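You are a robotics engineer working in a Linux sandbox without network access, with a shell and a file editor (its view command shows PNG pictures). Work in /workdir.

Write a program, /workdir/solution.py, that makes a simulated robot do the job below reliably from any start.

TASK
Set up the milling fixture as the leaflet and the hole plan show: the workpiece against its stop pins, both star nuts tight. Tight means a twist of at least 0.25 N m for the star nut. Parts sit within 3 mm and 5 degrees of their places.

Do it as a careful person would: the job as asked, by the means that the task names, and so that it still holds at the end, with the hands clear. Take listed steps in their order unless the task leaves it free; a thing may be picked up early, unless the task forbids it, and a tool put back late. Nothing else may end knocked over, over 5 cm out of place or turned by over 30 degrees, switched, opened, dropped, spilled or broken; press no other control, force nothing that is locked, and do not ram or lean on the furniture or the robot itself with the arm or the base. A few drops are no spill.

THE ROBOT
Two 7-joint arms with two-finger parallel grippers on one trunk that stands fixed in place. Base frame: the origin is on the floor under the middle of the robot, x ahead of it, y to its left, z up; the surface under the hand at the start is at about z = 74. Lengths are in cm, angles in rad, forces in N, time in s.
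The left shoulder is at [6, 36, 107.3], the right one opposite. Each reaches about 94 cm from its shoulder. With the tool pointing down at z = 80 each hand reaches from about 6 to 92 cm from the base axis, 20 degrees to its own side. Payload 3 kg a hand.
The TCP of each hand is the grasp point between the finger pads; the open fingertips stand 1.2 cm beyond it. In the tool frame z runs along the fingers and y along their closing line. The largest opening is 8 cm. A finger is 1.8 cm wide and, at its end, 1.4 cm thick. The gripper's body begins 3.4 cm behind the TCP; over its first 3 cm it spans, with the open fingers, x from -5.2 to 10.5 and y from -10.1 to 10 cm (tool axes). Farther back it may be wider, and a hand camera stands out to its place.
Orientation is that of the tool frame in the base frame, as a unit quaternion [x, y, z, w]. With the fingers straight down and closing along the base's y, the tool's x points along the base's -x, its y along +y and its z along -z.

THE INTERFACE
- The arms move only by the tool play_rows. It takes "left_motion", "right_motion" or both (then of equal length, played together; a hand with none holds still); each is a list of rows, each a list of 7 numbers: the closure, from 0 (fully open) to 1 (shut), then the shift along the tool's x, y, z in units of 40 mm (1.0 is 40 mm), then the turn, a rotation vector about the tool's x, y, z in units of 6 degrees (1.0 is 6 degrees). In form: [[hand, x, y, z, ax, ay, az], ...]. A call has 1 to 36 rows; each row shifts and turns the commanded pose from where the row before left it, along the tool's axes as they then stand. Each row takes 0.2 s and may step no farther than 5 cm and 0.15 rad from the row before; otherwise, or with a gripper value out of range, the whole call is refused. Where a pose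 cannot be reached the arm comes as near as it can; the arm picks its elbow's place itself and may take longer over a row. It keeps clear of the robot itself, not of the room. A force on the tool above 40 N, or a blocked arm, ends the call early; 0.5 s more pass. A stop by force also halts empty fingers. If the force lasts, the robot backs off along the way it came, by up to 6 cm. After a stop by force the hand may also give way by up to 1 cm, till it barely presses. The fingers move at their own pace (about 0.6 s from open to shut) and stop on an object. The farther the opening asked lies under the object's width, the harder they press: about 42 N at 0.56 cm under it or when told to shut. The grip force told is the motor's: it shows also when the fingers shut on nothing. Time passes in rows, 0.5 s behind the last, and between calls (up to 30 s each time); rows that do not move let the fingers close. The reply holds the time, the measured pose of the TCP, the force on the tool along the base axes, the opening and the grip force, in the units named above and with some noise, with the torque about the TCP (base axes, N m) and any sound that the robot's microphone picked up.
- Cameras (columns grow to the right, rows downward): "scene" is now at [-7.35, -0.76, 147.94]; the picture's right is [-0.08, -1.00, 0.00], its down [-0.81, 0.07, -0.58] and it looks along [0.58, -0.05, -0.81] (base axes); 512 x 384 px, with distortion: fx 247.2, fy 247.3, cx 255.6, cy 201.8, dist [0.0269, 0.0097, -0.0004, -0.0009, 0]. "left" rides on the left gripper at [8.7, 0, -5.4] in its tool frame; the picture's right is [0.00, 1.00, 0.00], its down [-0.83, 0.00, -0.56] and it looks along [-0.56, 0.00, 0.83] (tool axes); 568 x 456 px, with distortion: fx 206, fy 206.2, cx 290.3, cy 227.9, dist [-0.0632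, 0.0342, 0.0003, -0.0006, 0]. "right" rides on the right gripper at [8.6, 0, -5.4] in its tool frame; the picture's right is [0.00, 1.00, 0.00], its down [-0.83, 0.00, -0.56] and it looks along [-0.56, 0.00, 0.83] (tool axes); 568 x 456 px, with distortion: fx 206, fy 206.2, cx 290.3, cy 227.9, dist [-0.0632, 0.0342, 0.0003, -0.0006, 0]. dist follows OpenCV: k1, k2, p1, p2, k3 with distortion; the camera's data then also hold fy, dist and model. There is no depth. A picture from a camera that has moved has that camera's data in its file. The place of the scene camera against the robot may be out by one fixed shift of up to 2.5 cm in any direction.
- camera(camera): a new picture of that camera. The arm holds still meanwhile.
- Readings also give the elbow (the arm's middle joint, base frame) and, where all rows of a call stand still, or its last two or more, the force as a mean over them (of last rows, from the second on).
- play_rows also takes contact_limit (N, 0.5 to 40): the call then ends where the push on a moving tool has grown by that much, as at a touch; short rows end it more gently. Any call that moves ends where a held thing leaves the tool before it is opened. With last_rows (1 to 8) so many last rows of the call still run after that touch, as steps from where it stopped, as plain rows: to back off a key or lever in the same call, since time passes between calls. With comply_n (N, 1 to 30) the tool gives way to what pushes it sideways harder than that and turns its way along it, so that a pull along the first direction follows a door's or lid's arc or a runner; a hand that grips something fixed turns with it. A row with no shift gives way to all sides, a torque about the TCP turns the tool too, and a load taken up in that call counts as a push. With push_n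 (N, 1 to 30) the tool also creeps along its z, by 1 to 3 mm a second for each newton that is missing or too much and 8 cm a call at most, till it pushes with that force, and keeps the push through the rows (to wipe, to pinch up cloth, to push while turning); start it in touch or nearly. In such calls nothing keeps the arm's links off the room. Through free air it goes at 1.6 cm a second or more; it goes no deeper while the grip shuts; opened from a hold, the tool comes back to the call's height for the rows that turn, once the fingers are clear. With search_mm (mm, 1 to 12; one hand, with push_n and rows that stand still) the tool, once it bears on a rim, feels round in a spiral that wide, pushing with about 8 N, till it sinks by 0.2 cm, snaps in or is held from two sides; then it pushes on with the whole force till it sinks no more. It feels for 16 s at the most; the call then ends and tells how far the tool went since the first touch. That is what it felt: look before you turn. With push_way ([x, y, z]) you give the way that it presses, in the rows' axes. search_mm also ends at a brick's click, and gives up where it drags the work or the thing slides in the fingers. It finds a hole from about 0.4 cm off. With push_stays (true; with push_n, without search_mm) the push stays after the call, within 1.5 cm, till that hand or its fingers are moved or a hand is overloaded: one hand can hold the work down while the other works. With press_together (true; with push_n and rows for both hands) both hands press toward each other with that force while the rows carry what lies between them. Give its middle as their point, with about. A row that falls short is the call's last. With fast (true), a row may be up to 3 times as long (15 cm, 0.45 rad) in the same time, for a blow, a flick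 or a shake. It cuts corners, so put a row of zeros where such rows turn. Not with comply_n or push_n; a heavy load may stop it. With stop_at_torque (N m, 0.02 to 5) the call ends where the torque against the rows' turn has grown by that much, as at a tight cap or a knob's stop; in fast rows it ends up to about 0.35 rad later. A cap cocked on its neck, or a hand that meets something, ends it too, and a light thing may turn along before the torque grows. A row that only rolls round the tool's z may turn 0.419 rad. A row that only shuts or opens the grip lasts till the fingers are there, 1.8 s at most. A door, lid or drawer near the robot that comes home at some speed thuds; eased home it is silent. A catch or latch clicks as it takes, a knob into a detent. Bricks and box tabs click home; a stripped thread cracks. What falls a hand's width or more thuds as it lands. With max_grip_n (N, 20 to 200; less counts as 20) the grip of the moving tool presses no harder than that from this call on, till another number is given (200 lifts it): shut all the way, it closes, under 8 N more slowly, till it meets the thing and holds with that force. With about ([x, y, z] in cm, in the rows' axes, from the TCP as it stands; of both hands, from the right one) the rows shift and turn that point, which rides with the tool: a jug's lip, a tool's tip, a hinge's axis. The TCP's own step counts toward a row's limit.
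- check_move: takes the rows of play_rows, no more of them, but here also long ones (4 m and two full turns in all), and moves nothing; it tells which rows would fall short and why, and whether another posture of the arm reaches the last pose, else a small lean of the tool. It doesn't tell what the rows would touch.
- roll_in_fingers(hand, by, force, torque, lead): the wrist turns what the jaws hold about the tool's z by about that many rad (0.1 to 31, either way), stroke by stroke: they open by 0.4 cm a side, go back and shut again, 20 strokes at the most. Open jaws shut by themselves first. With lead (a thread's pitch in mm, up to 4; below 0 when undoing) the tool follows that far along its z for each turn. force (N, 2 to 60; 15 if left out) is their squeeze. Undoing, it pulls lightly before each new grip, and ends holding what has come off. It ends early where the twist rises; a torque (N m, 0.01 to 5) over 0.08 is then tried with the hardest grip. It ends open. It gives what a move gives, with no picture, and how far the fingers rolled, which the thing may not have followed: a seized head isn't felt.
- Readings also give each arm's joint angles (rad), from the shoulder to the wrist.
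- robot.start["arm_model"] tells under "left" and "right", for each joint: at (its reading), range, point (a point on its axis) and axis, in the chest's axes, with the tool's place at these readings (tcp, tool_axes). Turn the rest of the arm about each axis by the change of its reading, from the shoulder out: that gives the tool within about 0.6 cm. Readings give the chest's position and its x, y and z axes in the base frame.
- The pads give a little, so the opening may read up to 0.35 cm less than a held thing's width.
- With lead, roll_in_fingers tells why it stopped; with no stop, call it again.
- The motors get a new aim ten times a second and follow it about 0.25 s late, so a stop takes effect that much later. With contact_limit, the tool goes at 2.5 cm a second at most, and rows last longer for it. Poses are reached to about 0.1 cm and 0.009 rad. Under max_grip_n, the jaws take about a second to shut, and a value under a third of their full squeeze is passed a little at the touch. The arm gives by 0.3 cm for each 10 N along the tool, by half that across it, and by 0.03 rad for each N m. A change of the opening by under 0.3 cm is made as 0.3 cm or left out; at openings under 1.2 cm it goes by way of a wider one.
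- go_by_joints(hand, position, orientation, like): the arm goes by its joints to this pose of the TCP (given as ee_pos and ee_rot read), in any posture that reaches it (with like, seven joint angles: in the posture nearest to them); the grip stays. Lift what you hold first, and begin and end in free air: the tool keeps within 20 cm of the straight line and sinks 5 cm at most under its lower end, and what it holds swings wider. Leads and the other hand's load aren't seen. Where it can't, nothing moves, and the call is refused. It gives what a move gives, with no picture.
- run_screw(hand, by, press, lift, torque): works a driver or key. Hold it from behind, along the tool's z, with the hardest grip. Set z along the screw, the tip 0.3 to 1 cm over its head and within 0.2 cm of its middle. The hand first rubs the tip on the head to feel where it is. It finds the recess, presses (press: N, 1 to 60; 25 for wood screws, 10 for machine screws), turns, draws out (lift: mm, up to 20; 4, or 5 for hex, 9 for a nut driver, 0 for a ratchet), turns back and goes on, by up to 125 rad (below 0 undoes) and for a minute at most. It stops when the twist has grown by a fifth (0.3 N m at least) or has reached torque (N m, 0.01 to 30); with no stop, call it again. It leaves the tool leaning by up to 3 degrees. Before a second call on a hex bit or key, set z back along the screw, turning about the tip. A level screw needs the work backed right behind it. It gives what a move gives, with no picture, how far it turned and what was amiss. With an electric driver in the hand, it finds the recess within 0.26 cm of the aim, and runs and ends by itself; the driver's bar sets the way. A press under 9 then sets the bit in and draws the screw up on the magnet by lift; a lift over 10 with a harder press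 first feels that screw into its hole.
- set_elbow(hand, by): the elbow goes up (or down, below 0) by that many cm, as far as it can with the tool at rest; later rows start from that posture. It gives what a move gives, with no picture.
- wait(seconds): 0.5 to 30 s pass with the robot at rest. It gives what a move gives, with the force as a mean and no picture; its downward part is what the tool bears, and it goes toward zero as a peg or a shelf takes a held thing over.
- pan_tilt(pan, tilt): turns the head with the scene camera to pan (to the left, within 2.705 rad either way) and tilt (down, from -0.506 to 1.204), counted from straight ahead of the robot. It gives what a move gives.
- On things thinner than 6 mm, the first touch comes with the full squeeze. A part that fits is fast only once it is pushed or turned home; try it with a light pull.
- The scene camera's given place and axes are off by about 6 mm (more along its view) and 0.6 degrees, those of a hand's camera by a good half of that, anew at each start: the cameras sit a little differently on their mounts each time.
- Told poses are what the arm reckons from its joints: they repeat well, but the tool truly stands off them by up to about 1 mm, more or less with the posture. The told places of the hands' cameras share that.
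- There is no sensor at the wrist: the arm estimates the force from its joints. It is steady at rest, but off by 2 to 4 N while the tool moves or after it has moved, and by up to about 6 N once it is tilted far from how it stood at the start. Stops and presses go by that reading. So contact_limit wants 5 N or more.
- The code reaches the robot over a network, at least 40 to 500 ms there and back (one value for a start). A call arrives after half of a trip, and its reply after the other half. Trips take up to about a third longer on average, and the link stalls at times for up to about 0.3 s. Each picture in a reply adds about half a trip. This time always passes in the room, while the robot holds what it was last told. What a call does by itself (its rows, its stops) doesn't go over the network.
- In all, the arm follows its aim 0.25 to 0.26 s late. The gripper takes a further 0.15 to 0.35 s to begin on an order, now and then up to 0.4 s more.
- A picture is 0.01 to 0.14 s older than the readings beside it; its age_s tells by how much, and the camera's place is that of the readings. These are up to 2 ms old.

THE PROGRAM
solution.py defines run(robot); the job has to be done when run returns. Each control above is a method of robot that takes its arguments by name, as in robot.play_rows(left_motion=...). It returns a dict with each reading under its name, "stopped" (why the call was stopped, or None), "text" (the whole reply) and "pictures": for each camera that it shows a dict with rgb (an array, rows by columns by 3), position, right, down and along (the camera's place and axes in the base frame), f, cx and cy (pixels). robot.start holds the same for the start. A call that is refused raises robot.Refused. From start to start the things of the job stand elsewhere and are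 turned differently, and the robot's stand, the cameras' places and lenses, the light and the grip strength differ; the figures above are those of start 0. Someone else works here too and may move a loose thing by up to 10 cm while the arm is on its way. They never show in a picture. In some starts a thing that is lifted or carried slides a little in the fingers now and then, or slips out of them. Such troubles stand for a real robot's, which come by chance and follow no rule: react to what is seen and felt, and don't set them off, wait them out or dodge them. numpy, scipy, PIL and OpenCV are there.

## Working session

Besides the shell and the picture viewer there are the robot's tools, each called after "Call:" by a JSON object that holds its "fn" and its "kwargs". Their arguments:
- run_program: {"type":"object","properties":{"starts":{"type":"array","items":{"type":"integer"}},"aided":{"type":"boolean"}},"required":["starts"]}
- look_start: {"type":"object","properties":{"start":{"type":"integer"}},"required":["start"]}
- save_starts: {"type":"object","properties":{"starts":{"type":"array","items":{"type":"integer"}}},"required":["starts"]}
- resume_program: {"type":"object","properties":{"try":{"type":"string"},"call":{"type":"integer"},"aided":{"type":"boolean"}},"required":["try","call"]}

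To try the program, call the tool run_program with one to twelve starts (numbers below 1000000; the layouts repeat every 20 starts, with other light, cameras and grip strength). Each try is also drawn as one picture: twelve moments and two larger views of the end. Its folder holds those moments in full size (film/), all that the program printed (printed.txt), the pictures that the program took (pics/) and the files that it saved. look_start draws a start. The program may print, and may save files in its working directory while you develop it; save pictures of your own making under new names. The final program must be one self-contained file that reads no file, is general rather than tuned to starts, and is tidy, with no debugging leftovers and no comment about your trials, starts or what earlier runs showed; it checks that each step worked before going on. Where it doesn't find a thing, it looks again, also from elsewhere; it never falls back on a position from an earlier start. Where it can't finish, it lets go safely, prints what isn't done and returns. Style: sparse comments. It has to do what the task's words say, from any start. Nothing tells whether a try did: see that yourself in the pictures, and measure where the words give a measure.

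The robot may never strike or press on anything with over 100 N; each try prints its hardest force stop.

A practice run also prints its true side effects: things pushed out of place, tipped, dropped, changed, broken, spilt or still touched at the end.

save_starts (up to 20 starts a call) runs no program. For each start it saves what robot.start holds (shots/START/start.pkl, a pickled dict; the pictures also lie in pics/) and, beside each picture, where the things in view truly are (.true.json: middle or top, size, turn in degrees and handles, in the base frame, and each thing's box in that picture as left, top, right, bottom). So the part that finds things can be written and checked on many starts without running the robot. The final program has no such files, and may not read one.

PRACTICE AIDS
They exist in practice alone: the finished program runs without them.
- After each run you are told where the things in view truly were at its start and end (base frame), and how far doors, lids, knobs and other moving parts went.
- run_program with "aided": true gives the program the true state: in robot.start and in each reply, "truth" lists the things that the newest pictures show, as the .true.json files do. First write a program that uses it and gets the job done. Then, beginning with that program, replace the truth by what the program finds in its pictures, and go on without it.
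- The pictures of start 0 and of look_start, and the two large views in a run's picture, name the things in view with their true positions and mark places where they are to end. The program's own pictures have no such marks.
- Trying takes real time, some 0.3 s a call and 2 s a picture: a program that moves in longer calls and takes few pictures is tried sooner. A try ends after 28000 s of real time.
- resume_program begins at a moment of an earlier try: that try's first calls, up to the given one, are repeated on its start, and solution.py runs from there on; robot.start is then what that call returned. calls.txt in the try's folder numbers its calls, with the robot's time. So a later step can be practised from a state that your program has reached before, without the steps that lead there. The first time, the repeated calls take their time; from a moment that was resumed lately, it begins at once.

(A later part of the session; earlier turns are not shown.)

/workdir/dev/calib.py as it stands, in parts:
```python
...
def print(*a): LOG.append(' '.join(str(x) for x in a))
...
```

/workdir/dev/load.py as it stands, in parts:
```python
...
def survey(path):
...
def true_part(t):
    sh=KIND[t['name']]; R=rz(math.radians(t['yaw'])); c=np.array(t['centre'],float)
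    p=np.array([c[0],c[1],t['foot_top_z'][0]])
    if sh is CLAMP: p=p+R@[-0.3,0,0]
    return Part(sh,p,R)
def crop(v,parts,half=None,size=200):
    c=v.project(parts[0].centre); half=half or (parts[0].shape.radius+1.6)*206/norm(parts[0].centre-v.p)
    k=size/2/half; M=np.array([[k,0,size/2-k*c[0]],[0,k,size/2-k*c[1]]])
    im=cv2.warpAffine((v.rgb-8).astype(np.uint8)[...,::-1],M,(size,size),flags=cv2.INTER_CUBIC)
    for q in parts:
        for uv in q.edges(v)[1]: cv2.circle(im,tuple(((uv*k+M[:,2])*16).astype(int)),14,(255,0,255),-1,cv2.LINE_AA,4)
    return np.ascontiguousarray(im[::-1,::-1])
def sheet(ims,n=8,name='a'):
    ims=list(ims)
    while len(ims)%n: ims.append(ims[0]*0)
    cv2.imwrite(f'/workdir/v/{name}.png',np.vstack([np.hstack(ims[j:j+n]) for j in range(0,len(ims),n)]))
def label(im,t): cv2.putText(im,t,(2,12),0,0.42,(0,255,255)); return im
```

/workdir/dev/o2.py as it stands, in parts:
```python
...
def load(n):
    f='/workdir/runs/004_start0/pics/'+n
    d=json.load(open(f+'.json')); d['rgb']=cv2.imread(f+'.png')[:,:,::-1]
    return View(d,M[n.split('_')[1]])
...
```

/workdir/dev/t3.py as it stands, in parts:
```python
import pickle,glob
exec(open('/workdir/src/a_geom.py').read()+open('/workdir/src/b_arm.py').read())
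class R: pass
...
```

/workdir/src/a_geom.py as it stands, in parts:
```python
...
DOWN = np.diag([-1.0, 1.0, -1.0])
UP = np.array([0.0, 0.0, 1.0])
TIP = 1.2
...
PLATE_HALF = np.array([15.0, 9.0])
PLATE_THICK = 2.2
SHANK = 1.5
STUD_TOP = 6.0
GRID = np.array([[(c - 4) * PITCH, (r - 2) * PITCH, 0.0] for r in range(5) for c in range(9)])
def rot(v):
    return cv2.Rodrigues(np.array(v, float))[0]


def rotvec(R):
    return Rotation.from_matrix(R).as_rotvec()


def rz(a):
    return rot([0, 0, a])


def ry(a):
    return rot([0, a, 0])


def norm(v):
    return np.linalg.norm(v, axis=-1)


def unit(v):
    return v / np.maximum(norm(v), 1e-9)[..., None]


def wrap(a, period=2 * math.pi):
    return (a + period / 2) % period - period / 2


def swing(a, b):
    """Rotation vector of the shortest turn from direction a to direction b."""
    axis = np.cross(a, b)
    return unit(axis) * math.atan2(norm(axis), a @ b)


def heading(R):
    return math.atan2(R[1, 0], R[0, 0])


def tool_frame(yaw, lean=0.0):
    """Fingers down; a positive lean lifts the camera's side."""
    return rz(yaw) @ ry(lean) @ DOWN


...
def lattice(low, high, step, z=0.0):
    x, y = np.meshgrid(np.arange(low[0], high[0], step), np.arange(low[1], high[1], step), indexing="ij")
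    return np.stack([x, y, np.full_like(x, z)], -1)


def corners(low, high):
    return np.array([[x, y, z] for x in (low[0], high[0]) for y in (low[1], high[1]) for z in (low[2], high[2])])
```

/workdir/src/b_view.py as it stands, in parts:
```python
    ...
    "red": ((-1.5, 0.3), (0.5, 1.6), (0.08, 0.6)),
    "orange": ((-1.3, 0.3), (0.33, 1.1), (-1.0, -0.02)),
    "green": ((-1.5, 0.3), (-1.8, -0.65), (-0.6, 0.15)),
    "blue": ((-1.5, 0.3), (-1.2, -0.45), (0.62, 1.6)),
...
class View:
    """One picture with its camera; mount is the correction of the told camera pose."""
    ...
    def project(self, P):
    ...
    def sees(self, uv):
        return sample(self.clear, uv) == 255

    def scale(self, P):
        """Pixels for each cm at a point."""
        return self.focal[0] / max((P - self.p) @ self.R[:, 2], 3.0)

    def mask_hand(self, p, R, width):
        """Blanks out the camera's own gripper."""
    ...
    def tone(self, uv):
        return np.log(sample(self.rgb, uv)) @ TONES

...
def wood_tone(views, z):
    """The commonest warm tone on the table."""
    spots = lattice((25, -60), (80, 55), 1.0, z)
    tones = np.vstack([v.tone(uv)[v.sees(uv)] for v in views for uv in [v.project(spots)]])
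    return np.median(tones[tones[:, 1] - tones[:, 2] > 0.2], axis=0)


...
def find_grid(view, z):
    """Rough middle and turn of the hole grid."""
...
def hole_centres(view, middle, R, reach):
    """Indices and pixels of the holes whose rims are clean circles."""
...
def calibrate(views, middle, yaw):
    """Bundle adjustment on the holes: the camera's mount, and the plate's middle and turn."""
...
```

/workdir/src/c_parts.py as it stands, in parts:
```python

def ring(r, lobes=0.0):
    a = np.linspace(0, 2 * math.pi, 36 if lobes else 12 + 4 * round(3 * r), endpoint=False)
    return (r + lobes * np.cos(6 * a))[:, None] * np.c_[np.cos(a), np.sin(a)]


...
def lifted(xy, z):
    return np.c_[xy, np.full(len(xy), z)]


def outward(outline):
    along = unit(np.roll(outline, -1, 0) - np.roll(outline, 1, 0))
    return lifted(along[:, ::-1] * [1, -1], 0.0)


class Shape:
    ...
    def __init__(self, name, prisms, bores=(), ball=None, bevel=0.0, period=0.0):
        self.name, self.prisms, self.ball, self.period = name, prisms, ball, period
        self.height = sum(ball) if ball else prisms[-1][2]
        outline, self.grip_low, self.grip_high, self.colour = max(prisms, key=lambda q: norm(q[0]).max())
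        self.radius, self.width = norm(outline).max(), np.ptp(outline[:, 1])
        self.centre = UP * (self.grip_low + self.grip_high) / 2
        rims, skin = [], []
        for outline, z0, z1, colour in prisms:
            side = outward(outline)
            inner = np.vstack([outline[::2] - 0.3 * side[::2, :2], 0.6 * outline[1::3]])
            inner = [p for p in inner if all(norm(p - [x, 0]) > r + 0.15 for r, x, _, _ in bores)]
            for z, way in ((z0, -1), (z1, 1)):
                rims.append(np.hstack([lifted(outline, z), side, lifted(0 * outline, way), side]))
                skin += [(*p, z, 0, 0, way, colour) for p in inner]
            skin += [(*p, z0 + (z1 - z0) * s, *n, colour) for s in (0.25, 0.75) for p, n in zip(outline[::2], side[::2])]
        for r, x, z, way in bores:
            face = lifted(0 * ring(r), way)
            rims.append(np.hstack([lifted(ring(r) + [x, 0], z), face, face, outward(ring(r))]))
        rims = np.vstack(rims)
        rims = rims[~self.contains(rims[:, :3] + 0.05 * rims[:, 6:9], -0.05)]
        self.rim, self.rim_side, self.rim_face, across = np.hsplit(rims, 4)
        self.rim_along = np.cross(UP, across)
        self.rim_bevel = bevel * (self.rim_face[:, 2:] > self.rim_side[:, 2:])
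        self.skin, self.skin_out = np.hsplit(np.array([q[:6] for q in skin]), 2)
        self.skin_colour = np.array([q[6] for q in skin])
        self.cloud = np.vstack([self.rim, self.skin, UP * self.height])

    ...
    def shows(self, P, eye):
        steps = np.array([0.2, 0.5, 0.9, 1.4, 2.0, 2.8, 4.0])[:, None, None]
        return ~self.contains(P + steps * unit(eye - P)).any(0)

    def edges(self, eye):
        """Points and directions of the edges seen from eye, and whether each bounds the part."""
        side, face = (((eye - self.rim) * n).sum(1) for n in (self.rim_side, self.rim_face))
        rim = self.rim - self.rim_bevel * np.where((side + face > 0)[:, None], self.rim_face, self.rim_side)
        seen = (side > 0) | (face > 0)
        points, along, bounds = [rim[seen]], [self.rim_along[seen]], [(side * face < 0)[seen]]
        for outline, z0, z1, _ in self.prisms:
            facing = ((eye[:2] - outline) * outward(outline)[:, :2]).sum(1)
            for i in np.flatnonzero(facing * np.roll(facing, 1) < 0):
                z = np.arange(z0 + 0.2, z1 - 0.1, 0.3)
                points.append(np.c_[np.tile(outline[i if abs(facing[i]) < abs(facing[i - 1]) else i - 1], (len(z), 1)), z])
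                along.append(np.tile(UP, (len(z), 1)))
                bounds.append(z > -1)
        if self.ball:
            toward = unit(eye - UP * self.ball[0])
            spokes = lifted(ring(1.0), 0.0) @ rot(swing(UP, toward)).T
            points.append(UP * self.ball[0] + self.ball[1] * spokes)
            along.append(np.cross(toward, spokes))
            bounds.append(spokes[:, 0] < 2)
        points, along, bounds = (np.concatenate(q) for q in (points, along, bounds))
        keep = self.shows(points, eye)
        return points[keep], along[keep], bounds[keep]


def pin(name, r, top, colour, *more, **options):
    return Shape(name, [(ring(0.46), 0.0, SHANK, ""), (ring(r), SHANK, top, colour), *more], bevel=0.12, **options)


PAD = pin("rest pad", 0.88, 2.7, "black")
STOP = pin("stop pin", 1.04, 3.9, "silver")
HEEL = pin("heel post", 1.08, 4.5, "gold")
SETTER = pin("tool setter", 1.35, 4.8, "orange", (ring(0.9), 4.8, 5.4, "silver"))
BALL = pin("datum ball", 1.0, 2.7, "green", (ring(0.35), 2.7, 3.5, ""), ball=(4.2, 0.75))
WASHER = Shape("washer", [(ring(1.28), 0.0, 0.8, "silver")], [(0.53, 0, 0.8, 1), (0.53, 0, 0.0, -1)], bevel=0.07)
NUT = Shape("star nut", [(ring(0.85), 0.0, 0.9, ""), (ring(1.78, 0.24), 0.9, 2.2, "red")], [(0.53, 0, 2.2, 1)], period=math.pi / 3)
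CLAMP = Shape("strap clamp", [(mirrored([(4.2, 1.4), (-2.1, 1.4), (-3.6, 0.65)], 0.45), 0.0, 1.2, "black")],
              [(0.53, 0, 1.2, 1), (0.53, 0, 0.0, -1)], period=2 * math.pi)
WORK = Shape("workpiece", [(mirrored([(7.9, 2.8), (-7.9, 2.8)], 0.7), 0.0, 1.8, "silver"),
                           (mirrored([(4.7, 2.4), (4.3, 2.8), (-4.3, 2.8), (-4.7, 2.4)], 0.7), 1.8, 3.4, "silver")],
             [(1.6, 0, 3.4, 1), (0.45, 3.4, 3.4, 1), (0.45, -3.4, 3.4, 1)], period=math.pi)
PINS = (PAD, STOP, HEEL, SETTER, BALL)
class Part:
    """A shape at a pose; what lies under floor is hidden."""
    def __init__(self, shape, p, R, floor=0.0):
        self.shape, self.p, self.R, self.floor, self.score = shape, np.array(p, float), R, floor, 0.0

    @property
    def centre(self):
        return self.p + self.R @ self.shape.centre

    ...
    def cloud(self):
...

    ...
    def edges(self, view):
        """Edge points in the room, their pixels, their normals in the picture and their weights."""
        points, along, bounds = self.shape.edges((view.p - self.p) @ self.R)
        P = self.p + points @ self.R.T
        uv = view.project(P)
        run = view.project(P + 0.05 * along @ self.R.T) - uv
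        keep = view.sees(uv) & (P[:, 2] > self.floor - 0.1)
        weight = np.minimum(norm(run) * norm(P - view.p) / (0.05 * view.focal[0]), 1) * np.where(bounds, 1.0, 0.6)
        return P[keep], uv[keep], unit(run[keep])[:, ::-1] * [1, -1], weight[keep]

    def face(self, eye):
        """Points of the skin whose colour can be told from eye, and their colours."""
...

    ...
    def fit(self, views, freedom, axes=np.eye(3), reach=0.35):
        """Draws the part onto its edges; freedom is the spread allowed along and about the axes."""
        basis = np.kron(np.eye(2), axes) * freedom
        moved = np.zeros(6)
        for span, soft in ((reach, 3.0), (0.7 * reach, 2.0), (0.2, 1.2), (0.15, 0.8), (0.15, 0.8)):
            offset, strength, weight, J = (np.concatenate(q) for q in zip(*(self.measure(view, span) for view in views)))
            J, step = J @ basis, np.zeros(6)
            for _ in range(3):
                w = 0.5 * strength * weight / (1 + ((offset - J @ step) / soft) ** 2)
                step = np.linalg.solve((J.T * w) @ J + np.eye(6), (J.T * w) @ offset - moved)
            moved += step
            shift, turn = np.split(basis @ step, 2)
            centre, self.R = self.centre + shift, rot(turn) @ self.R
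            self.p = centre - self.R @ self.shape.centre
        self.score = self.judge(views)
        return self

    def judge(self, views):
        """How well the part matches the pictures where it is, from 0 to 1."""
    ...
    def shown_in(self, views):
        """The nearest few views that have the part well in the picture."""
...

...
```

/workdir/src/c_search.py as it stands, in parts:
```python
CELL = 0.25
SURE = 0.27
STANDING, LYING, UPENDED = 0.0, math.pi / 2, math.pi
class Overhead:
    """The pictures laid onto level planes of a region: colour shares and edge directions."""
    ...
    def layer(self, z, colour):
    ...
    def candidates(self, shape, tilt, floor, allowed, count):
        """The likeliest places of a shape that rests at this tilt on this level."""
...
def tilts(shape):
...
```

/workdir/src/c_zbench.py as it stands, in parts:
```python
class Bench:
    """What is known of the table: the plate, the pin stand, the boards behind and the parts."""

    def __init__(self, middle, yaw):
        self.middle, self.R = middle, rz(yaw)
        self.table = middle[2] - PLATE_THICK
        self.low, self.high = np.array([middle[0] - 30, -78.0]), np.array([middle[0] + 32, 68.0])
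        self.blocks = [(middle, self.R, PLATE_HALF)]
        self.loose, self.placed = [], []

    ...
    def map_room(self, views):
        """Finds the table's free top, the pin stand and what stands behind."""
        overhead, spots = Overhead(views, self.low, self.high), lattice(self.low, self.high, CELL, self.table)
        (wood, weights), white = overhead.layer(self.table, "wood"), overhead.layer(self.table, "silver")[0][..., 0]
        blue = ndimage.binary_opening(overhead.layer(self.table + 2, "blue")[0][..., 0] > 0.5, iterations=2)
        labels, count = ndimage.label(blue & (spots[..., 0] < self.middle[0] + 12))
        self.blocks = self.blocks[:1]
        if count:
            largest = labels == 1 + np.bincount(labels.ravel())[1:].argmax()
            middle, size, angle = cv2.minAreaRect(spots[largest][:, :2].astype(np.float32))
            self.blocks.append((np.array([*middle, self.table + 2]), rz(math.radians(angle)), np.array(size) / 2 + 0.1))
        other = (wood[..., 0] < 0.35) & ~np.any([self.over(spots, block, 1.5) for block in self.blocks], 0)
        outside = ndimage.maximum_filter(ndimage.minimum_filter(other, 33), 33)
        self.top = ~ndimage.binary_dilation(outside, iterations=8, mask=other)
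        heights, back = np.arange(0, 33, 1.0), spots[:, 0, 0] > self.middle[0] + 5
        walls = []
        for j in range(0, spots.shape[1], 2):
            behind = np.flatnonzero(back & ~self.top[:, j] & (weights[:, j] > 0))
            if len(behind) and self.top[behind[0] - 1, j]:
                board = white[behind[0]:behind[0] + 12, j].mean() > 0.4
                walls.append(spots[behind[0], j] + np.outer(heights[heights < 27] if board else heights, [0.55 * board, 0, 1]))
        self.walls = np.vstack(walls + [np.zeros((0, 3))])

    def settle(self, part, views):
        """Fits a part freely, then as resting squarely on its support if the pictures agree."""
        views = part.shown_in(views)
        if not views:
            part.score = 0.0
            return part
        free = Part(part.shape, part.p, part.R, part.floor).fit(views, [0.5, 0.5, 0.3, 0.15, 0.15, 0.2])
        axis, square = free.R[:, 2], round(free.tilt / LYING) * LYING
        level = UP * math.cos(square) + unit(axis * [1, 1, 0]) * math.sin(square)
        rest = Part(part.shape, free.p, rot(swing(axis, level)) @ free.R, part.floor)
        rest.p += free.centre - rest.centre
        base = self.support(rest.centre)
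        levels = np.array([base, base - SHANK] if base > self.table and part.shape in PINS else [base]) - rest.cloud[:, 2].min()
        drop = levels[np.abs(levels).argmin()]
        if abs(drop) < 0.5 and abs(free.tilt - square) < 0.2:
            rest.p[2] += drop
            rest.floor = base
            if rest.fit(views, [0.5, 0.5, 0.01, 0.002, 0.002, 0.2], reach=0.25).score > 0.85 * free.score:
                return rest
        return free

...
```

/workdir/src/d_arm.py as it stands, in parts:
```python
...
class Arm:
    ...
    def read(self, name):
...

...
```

View /workdir/v/a.png

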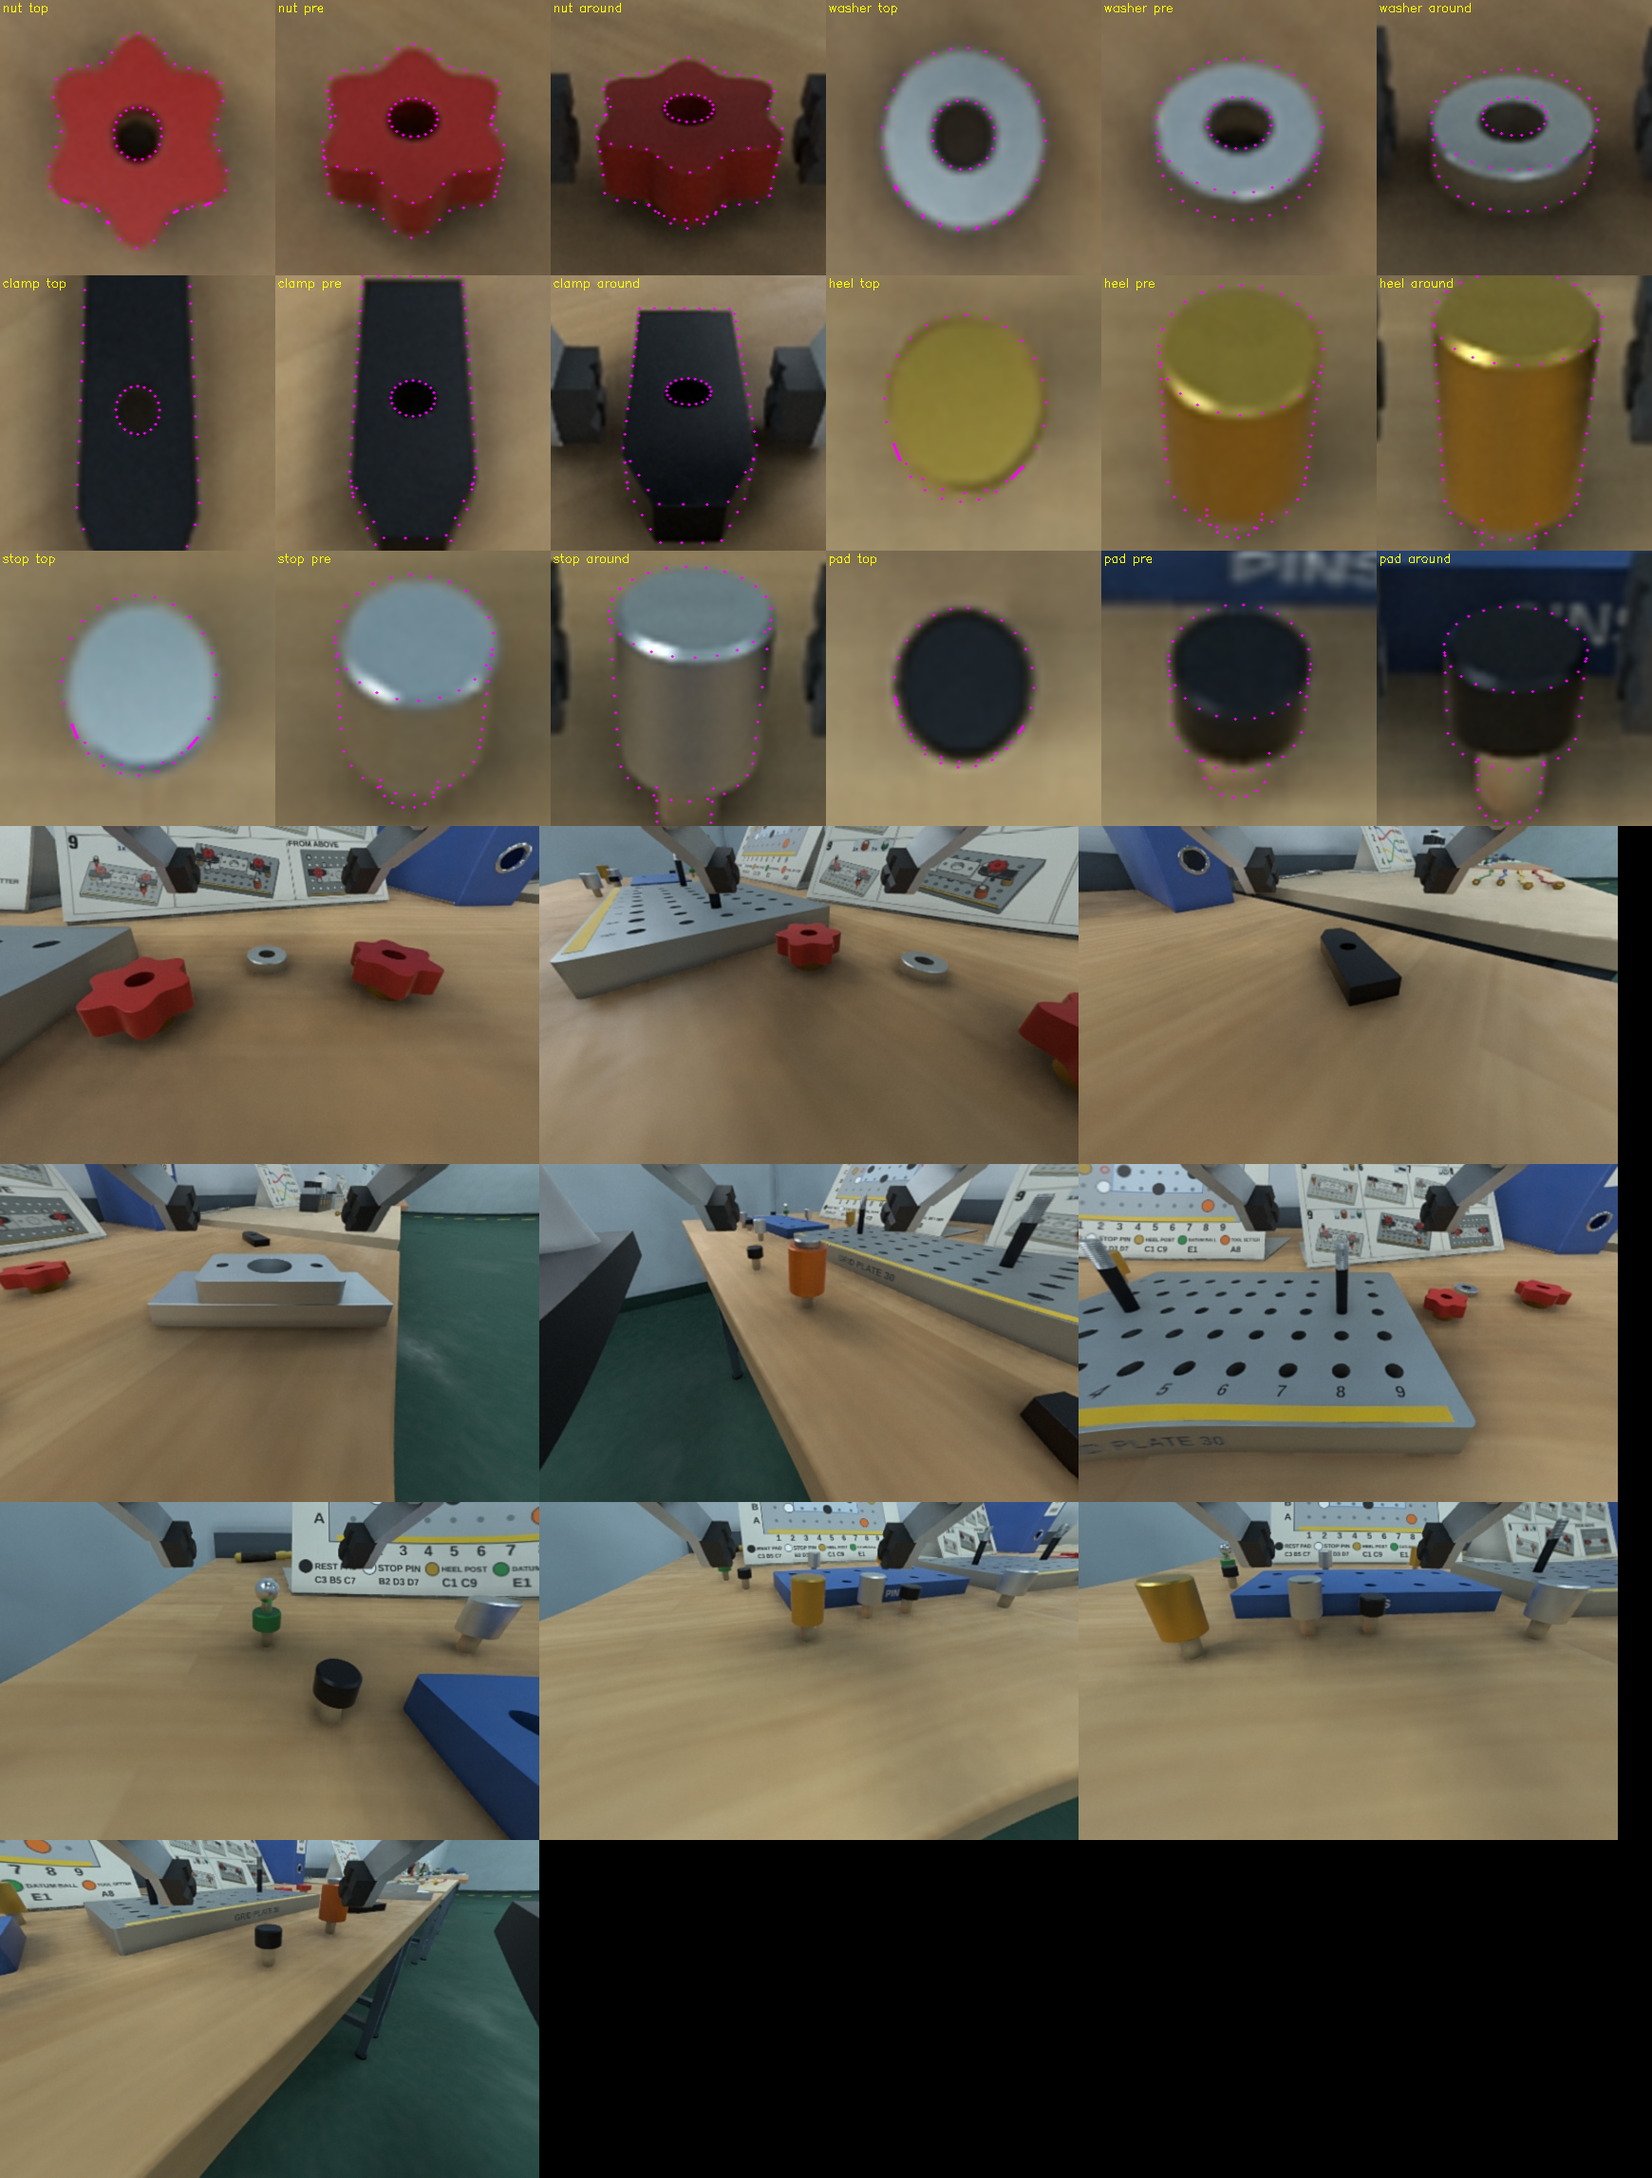

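```bash
cd /workdir; sed -i 's/outline\[::2\] - 0.3 \* side/outline[::2] - 0.22 * side/' src/c_parts.py; cat >> dev/t11.py <<'E'
a=cv2.imread('/workdir/v/a.png');b=cv2.imread('/workdir/v/b.png');w=max(a.shape[1],b.shape[1])
cv2.imwrite('/workdir/v/a.png',np.vstack([np.pad(x,((0,0),(0,w-x.shape[1]),(0,0))) for x in (a,b)]))
E
python3 dev/t11.py runs/006_start{1,3,8}/data.pkl
```

```text
runs/006_start1/data.pkl 1.3 16.1 35 17 [12.22  5.22]
   workpiece 0.73 [-0.03 -0.06  0.03] 0 0
   strap clamp 0.72 [ 0.04 -0.12  0.04] 0 0
   star nut 0.74 [ 0.02 -0.14  0.04] 0 0
   strap clamp 0.62 [-0.09 -0.11  0.04] 0 0
   washer 0.78 [ 0.03 -0.08  0.04] 0 0
   washer 0.73 [-0.07 -0.11  0.04] 0 0
   stop pin 0.72 [-0.01 -0.09  0.1 ] 0 0
   tool setter 0.62 [ 0.03 -0.02  0.05] 0 0
   star nut 0.56 [ 20.2  -17.36   0.04] 0 0
   rest pad 0.64 [ 0.01 -0.11  0.09] 0 0
   heel post 0.6 [-0.08 -0.17 -0.  ] 0 0
   stop pin 0.6 [ 0.   -0.14  0.1 ] 6 7
   rest pad 0.59 [-0.05 -0.11  0.1 ] 0 0
   heel post 0.56 [ 0.02 -0.11 -0.  ] 0 0
   rest pad 0.53 [ 0.02 -0.12  0.09] 0 0
   stop pin 0.49 [-0.04 -0.04  0.09] 0 0
   datum ball 0.41 [ 0.02 -0.    0.01] 0 0
  rest [('rest pad', np.float64(0.3), 97), ('rest pad', np.float64(0.27), 90), ('rest pad', np.float64(0.3), 90), ('stop pin', np.float64(0.3), 0), ('stop pin', np.float64(0.28), 0), ('stop pin', np.float64(0.31), 0), ('stop pin', np.float64(0.31), 90), ('stop pin', np.float64(0.37), 92), ('stop pin', np.float64(0.37), 90), ('stop pin', np.float64(0.28), 180), ('stop pin', np.float64(0.32), 178), ('stop pin', np.float64(0.29), 180), ('stop pin', np.float64(0.29), 180), ('washer', np.float64(0.3), 0), ('washer', np.float64(0.28), 0), ('stop pin', np.float64(0.28), 0)]
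runs/006_start3/data.pkl 1.2 16.7 33 17 [12.22  5.1 ]
   workpiece 0.7 [-0.03 -0.04  0.01] 0 0
   strap clamp 0.7 [ 0.05 -0.07  0.01] 0 0
   strap clamp 0.69 [-0.04 -0.01  0.01] 0 0
   washer 0.79 [ 0.04 -0.02  0.01] 0 0
   star nut 0.7 [ 0.01 -0.01  0.01] 0 0
   washer 0.76 [ 0.06 -0.06  0.02] 0 0
   star nut 0.65 [ 9.65 -9.89  0.01] 0 0
   stop pin 0.7 [-0.01  0.    0.07] 0 0
   heel post 0.67 [-0.11 -0.06 -0.04] 0 0
   heel post 0.67 [ 0.04  0.   -0.04] 0 0
   stop pin 0.65 [ 0.04 -0.05  0.06] 0 0
   rest pad 0.65 [0.07 0.   0.07] 0 0
   stop pin 0.61 [0.06 0.01 0.06] 0 0
   rest pad 0.56 [-0.08 -0.03  0.07] 0 0
   tool setter 0.5 [ 0.07 -0.11  0.06] 90 90
   rest pad 0.47 [ 0.   -0.02  0.07] 0 0
   datum ball 0.33 [-0.01 -0.05 -0.01] 0 0
  rest [('rest pad', np.float64(0.29), 0), ('rest pad', np.float64(0.29), 90), ('rest pad', np.float64(0.32), 90), ('rest pad', np.float64(0.31), 90), ('rest pad', np.float64(0.28), 180), ('rest pad', np.float64(0.3), 175), ('rest pad', np.float64(0.28), 180), ('stop pin', np.float64(0.3), 0), ('stop pin', np.float64(0.31), 172), ('stop pin', np.float64(0.36), 170), ('stop pin', np.float64(0.28), 180), ('heel post', np.float64(0.4), 169), ('strap clamp', np.float64(0.28), 0), ('stop pin', np.float64(0.36), 11)]
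runs/006_start8/data.pkl 1.3 15.5 36 17 [12.22  5.22]
   strap clamp 0.7 [-0.03  0.1   0.05] 0 0
   workpiece 0.6 [0.04 0.05 0.04] 0 0
   strap clamp 0.68 [ 0.01 -0.01  0.05] 0 0
   washer 0.83 [0.02 0.11 0.05] 0 0
   washer 0.73 [0.01 0.1  0.05] 0 0
   star nut 0.56 [-0.03 -0.03  0.05] 0 0
   tool setter 0.58 [0.03 0.12 0.06] 0 0
   star nut 0.54 [-13.45   4.73   0.04] 0 0
   rest pad 0.64 [-0.02  0.12  0.1 ] 0 0
   rest pad 0.62 [0.04 0.07 0.1 ] 0 0
   heel post 0.58 [0.04 0.18 0.01] 0 0
   rest pad 0.58 [-0.02  0.11  0.11] 0 0
   stop pin 0.54 [-0.02  0.16  0.11] 0 0
   heel post 0.5 [-0.06  0.19  0.01] 0 0
   stop pin 0.49 [-0.12  0.17  0.1 ] 0 0
   stop pin 0.46 [0.03 0.14 0.09] 90 90
   datum ball 0.31 [0.01 0.07 0.02] 0 0
  rest [('rest pad', np.float64(0.32), 0), ('rest pad', np.float64(0.3), 90), ('rest pad', np.float64(0.29), 74), ('rest pad', np.float64(0.29), 90), ('rest pad', np.float64(0.3), 90), ('rest pad', np.float64(0.32), 167), ('stop pin', np.float64(0.29), 13), ('stop pin', np.float64(0.28), 0), ('stop pin', np.float64(0.29), 90), ('stop pin', np.float64(0.29), 90), ('stop pin', np.float64(0.43), 169), ('stop pin', np.float64(0.28), 180), ('stop pin', np.float64(0.33), 180), ('washer', np.float64(0.31), 0), ('workpiece', np.float64(0.27), 2), ('stop pin', np.float64(0.35), 3), ('stop pin', np.float64(0.31), 5)]
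```

```bash
cd /workdir; python3 - <<'E'
exec(open('/workdir/dev/load.py').read())
ims=[]
for s in (1,3,8):
    V,C,T=survey(f'runs/006_start{s}/data.pkl')
    for t in T:
        if t['name'] in('datum ball','tool setter') and t['tilt']==0:
            q=true_part(t); vs=q.shown_in([v for v in V if v.hand=='left']); q.fit(vs,[.5,.5,.01,.002,.002,.1])
            tones=[]
            for v in vs:
                P,c=q.face(v.p); uv=v.project(P[c==q.shape.colour]); tones.append((v.tone(uv)-v.wood)[v.sees(uv)])
            print(t['name'],q.score,np.percentile(np.vstack(tones),[5,25,50,75,95],axis=0).T.round(2).tolist())
            if q.shape is BALL: ims+=[crop(v,[q],size=240,half=3*v.scale(q.centre)) for v in vs[:4]]
import json
for f in sorted(glob.glob('runs/004_start0/pics/*left.png')):
    j=json.load(open(f[:-3]+'json')); j['rgb']=cv2.imread(f)[...,::-1]
    v=View(j,np.array([0.274,0.036,-0.321,-0.001,-0.001,-0.008]))
    for sh,p in ((BALL,[59.2,50.4,74]),(SETTER,[33,-1.9,74])):
        q=Part(sh,p,np.eye(3))
        if q.shown_in([v]) and norm(v.p-q.p)<22: q.fit([v],[.1,.1,.03,.002,.002,.1]); ims.append(crop(v,[q],size=240,half=3.6*v.scale(q.centre)))
sheet(ims,7)
E
```

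```text
datum ball 0.42517736710624776 [[-0.97, -0.81, -0.72, -0.59, -0.43], [-0.94, -0.87, -0.76, -0.5, -0.21], [-0.36, -0.22, -0.15, -0.11, -0.05]]
tool setter 0.595028442930925 [[-0.89, -0.74, -0.5, -0.34, -0.05], [-0.0, 0.32, 0.38, 0.43, 0.48], [-0.71, -0.52, -0.29, -0.16, 0.16]]
datum ball 0.32640723856175774 [[-1.02, -0.86, -0.73, -0.58, -0.32], [-0.96, -0.82, -0.64, -0.46, -0.25], [-0.32, -0.2, -0.16, -0.05, 0.11]]
datum ball 0.2920539813379614 [[-0.89, -0.8, -0.71, -0.61, -0.37], [-0.99, -0.88, -0.64, -0.41, -0.23], [-0.28, -0.22, -0.2, -0.15, -0.04]]
tool setter 0.5625064337820684 [[-0.83, -0.65, -0.46, -0.35, -0.15], [0.07, 0.28, 0.37, 0.43, 0.48], [-0.69, -0.51, -0.27, -0.15, 0.14]]
```

View /workdir/v/a.png

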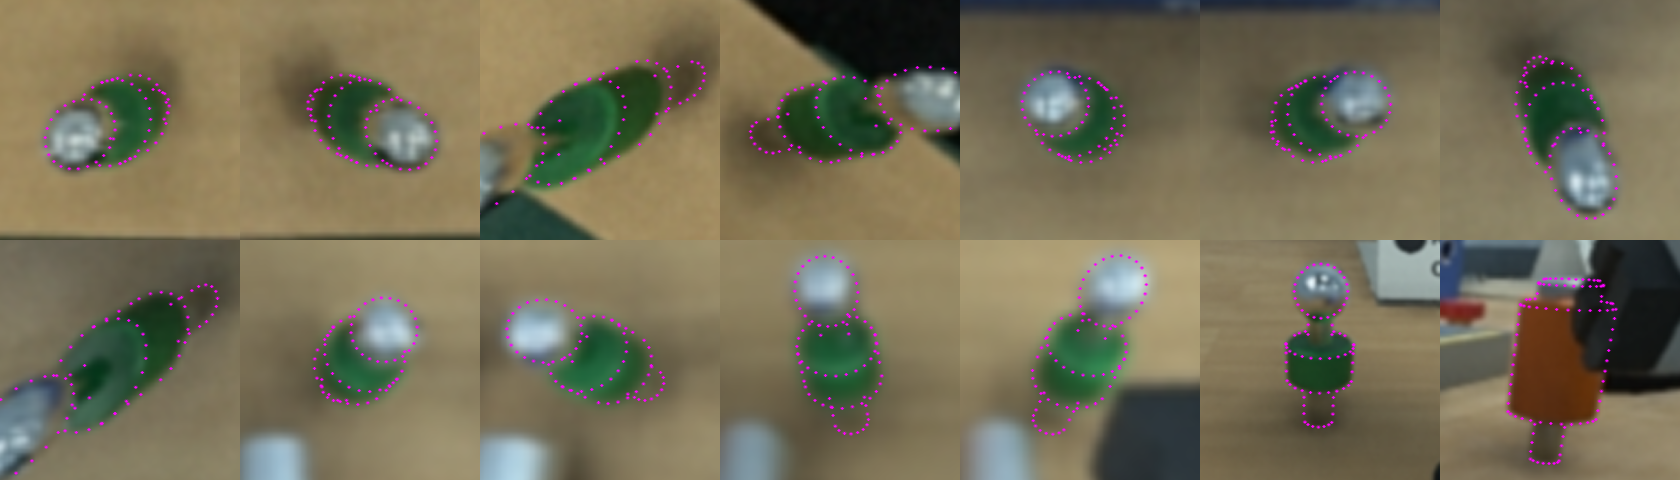

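```bash
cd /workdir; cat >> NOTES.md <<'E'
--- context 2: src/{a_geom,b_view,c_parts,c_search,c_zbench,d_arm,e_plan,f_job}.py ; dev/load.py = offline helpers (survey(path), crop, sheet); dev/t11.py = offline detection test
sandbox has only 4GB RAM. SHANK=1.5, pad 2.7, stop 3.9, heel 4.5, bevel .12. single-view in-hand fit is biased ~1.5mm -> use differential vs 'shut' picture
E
python3 - <<'E'
s=open('src/b_view.py').read()
s=s.replace('(0.33, 1.1), (-1.0, -0.02)','(0.26, 1.1), (-1.0, -0.02)').replace('(-1.8, -0.65), (-0.6, 0.15)','(-1.8, -0.36), (-0.6, 0.12)')
open('src/b_view.py','w').write(s)
s=open('src/c_parts.py').read()
s=s.replace('''                rims.append(np.hstack([lifted(outline, z), side, lifted(0 * outline, way), side]))''','''                rims.append(np.c_[lifted(outline, z), side, lifted(0 * outline, way), side, np.full(len(side), 1.0 if colour else FAINT)])''')
s=s.replace('''np.hstack([lifted(ring(r) + [x, 0], z), face, face, outward(ring(r))])''','''np.c_[lifted(ring(r) + [x, 0], z), face, face, outward(ring(r)), np.full(len(face), 0.7)]''')
s=s.replace('''        self.rim, self.rim_side, self.rim_face, across = np.hsplit(rims, 4)
''','''        self.rim, self.rim_side, self.rim_face, across = np.hsplit(rims[:, :-1], 4)
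        self.rim_weight = rims[:, -1]
''')
old=s[s.index('    def edges(self, eye)'):s.index('def pin(')]
new='''    def edges(self, eye):
        """Points, directions and weights of the edges seen from eye."""
        side, face = (((eye - self.rim) * n).sum(1) for n in (self.rim_side, self.rim_face))
        rim = self.rim - self.rim_bevel * np.where((side + face > 0)[:, None], self.rim_face, self.rim_side)
        rows = [np.c_[rim, self.rim_along, self.rim_weight * np.where(side * face < 0, 1.0, 0.6)][(side > 0) | (face > 0)]]
        for outline, z0, z1, colour in self.prisms:
            facing = ((eye[:2] - outline) * outward(outline)[:, :2]).sum(1)
            for i in np.flatnonzero(facing * np.roll(facing, 1) < 0):
                xy = outline[i if abs(facing[i]) < abs(facing[i - 1]) else i - 1]
                rows += [[*xy, z, *UP, 1.0 if colour else FAINT] for z in np.arange(z0 + 0.2, z1 - 0.1, 0.3)]
        if self.ball:
            toward = unit(eye - UP * self.ball[0])
            spokes = lifted(ring(1.0), 0.0) @ rot(swing(UP, toward)).T
            rows.append(np.c_[UP * self.ball[0] + self.ball[1] * spokes, np.cross(toward, spokes), np.full(len(spokes), FAINT)])
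        rows = np.vstack(rows)
        rows = rows[self.shows(rows[:, :3], eye)]
        return rows[:, :3], rows[:, 3:6], rows[:, 6]


'''
s=s.replace(old,new)
s=s.replace("points, along, bounds = self.shape.edges(","points, along, weight = self.shape.edges(")
s=s.replace("weight = np.minimum(norm(run) * norm(P - view.p) / (0.05 * view.focal[0]), 1) * np.where(bounds, 1.0, 0.6)","weight = weight * np.minimum(norm(run) * norm(P - view.p) / (0.05 * view.focal[0]), 1)")
s=s.replace('''

def ring(''','''

FAINT = 0.4  # weight of edges on bare steel, which mirrors its surroundings

# Spread allowed in a fit, along and about three axes.
FREE = (0.5, 0.5, 0.3, 0.15, 0.15, 0.2)
FLAT = (0.5, 0.5, 0.03, 0.002, 0.002, 0.2)
GRIPPED = (0.3, 0.05, 0.3, 0.01, 0.15, 0.01)


def ring(''',1)
s=s.replace('''        self.shape, self.p, self.R, self.floor, self.score = shape, np.array(p, float), R, floor, 0.0
''','''        self.shape, self.p, self.R, self.floor = shape, np.array(p, float), R, floor
        self.score, self.resting, self.views = 0.0, False, []

    def moved(self, by=0.0, turn=np.eye(3)):
        """A copy, shifted and turned about its centre."""
        return Part(self.shape, self.centre + by - turn @ self.R @ self.shape.centre, turn @ self.R, self.floor)

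    def out_of(self, p, R):
        """The part in the room, if its pose is given in this frame."""
        return Part(self.shape, p + R @ self.p, R @ self.R)

    def within(self, p, R):
        return Part(self.shape, (self.p - p) @ R, R.T @ self.R)
''')
s=s.replace("        self.score = self.judge(views)\n","        self.score, self.views = self.judge(views), views\n")
open('src/c_parts.py','w').write(s)
E
mv src/c_zbench.py src/d_bench.py; mv src/d_arm.py src/e_arm.py; mv src/c_search.py src/c_search.py
cat > src/d_bench.py <<'E'


class Bench:
    """What is known of the table: the plate, the pin stand, the boards behind and the parts."""

    def __init__(self, middle, yaw):
        self.middle, self.R = middle, rz(yaw)
        self.table = middle[2] - PLATE_THICK
        self.low, self.high = np.array([middle[0] - 30, -80.0]), np.array([middle[0] + 32, 68.0])
        self.blocks = [(middle, self.R, PLATE_HALF)]
        self.walls = np.zeros((0, 3))
        self.loose, self.placed = [], []

    def hole(self, name, height=0.0):
        return self.middle + self.R @ GRID["ABCDE".index(name[0]) * 9 + int(name[1]) - 1] + UP * height

    def over(self, P, block, margin=0.0):
        top, R, half = block
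        return (np.abs((P[..., :2] - top[:2]) @ R[:2, :2]) < half + margin).all(-1)

    def support(self, p):
        return max([self.table] + [block[0][2] for block in self.blocks if self.over(p, block, -0.2)])

    def on_top(self, p):
        return self.top[tuple(np.clip((p[:2] - self.low) / CELL, 0, np.array(self.top.shape) - 1).astype(int))]

    def obstacles(self, but=None):
        """Points on everything that stands above the table."""
        clouds = [top + lattice(-half, half + 0.01, 0.5).reshape(-1, 3) @ R.T for top, R, half in self.blocks]
        clouds += [self.hole(name, z) + lifted(ring(0.4)[::2], 0.0) for name in STUDS for z in np.arange(0, STUD_TOP + 0.1, 1)]
        return np.vstack(clouds + [part.cloud for part in self.loose + self.placed if part is not but])

    def drift(self, view):
        """Where this picture shows the plate, against where it is taken to be."""
        k, uv = hole_centres(view, self.middle, self.R, 0.3)
        if len(k) < 4:
            return np.zeros(3)
        holes = self.middle + GRID[k] @ self.R.T
        return least_squares(lambda d: np.r_[(view.project(holes + d) - uv).ravel(), d * [2, 2, 6]], np.zeros(3), loss="cauchy", f_scale=0.7).x

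    def map_room(self, views):
        """Finds the table's free top, the pin stand and what stands behind."""
        overhead, spots = Overhead(views, self.low, self.high), lattice(self.low, self.high, CELL, self.table)
        (wood, weights), white = overhead.layer(self.table, "wood"), overhead.layer(self.table, "silver")[0][..., 0]
        blue = ndimage.binary_opening(overhead.layer(self.table + STAND_THICK, "blue")[0][..., 0] > 0.5, iterations=2)
        labels, count = ndimage.label(blue & (spots[..., 0] < self.middle[0] + 12))
        self.blocks = self.blocks[:1]
        if count:
            largest = labels == 1 + np.bincount(labels.ravel())[1:].argmax()
            middle, size, angle = cv2.minAreaRect(spots[largest][:, :2].astype(np.float32))
            self.blocks.append((np.array([*middle, self.table + STAND_THICK]), rz(math.radians(angle)), np.array(size) / 2))
        other = (wood[..., 0] < 0.35) & ~np.any([self.over(spots, block, 1.5) for block in self.blocks], 0)
        outside = ndimage.maximum_filter(ndimage.minimum_filter(other, 33), 33)
        self.top = ~ndimage.binary_dilation(outside, iterations=8, mask=other)
        back, walls = spots[:, 0, 0] > self.middle[0] + 5, [np.zeros((0, 3))]
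        for j in range(0, spots.shape[1], 3):
            behind = np.flatnonzero(back & ~self.top[:, j] & (weights[:, j] > 0))
            if len(behind) and self.top[behind[0] - 1, j]:
                leaning = white[behind[0]:behind[0] + 12, j].mean() > 0.4
                walls.append(spots[behind[0], j] + np.outer(np.arange(27 if leaning else 33), [0.55 * leaning, 0, 1]))
        self.walls = np.vstack(walls)

    def settle(self, part, views):
        """Fits a part freely, then as resting squarely on its support if the pictures agree."""
        views = part.shown_in(views)
        if not views:
            return part.moved()
        free = part.moved().fit(views, FREE)
        axis, square = free.R[:, 2], round(free.tilt / LYING) * LYING
        rest = free.moved(turn=rot(swing(axis, UP * math.cos(square) + unit(axis * [1, 1, 0]) * math.sin(square))))
        base = self.support(rest.centre)
        drops = np.array([base, base - SHANK] if base > self.table and part.shape in PINS else [base]) - rest.cloud[:, 2].min()
        drop = drops[np.abs(drops).argmin()]
        if abs(drop) < 0.5 and abs(free.tilt - square) < 0.2:
            rest = rest.moved(UP * drop)
            rest.floor, rest.resting = base, True
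            if rest.fit(views, FLAT, reach=0.25).score > 0.87 * free.score:
                return rest
        return free

    def track(self, part, views):
        """The part as these fresh views show it, or None if it is no longer there."""
        again = part.moved().fit(views, FLAT) if part.resting else part.moved().fit(part.views[:3] + views, FREE)
        again.resting = part.resting
        if again.judge(views[-1:]) > 0.7 * SURE and norm(again.centre - part.centre) < 0.6:
            return again

    def search(self, views, wanted, low, high, levels):
        """Parts of the wanted shapes in a region, at rest in any way on these levels."""
        overhead, found = Overhead(views, np.maximum(low, self.low), np.minimum(high, self.high)), []
        for shape, count in wanted.items():
            for level, tilt in levels(shape):
                def allowed(xy):
                    taken = any(norm(xy - part.centre[:2]) < 0.7 for part in self.placed if part.shape is shape)
                    return self.on_top(xy) and not taken and level > self.support(xy) - SHANK - 0.3

                for guess in overhead.candidates(shape, tilt, level, allowed, count + 2):
                    part = self.settle(guess, views)
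                    if part.score > SURE and norm(part.centre - guess.centre) < 1.2:
                        found.append(part)
        return found

    def update(self, views, wanted, low, high):
        """Renews the loose parts in a region; True if none is missing then."""
        def usual(shape):
            return [(self.table, tilt) for tilt in tilts(shape)] + [(self.table + 0.6, STANDING)] * (shape in PINS)

        def raised(shape):
            return [(self.middle[2] + z, tilt) for z in (-1.0, -0.1, 1.2, 3.0, 4.4) for tilt in tilts(shape)]

        def missing():
            return {s: n for s, n in wanted.items() if sum(part.shape is s and part.score > 1.3 * SURE for part in self.loose) < n}

        def merge():
            self.loose = []
            for part in sorted(found, key=lambda q: -q.score * q.shape.radius ** 0.2):
                if sum(q.shape is part.shape for q in self.loose) < wanted.get(part.shape, 0) and not any(map(part.overlaps, self.loose + self.placed)):
                    self.loose.append(part)

        found = [part for part in self.loose if len(part.shown_in(views)) < 2 or (part.p[:2] < low + 2).any() or (part.p[:2] > high - 2).any()]
        found += self.search(views, wanted, low, high, usual)
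        merge()
        for top, _, half in self.blocks:
            near = np.maximum(low, top[:2] - norm(half)), np.minimum(high, top[:2] + norm(half))
            if missing() and (near[1] - near[0] > 4).all():
                found += self.search(views, missing(), *near, raised)
                merge()
        return len(self.loose) == sum(wanted.values())

    def free_spots(self, count):
        """Open places on the table, best those between the arms."""
        inland = ndimage.distance_transform_edt(self.top)[::8, ::8] * CELL
        spots = lattice(self.low, self.high, CELL, self.table)[::8, ::8][inland > 4]
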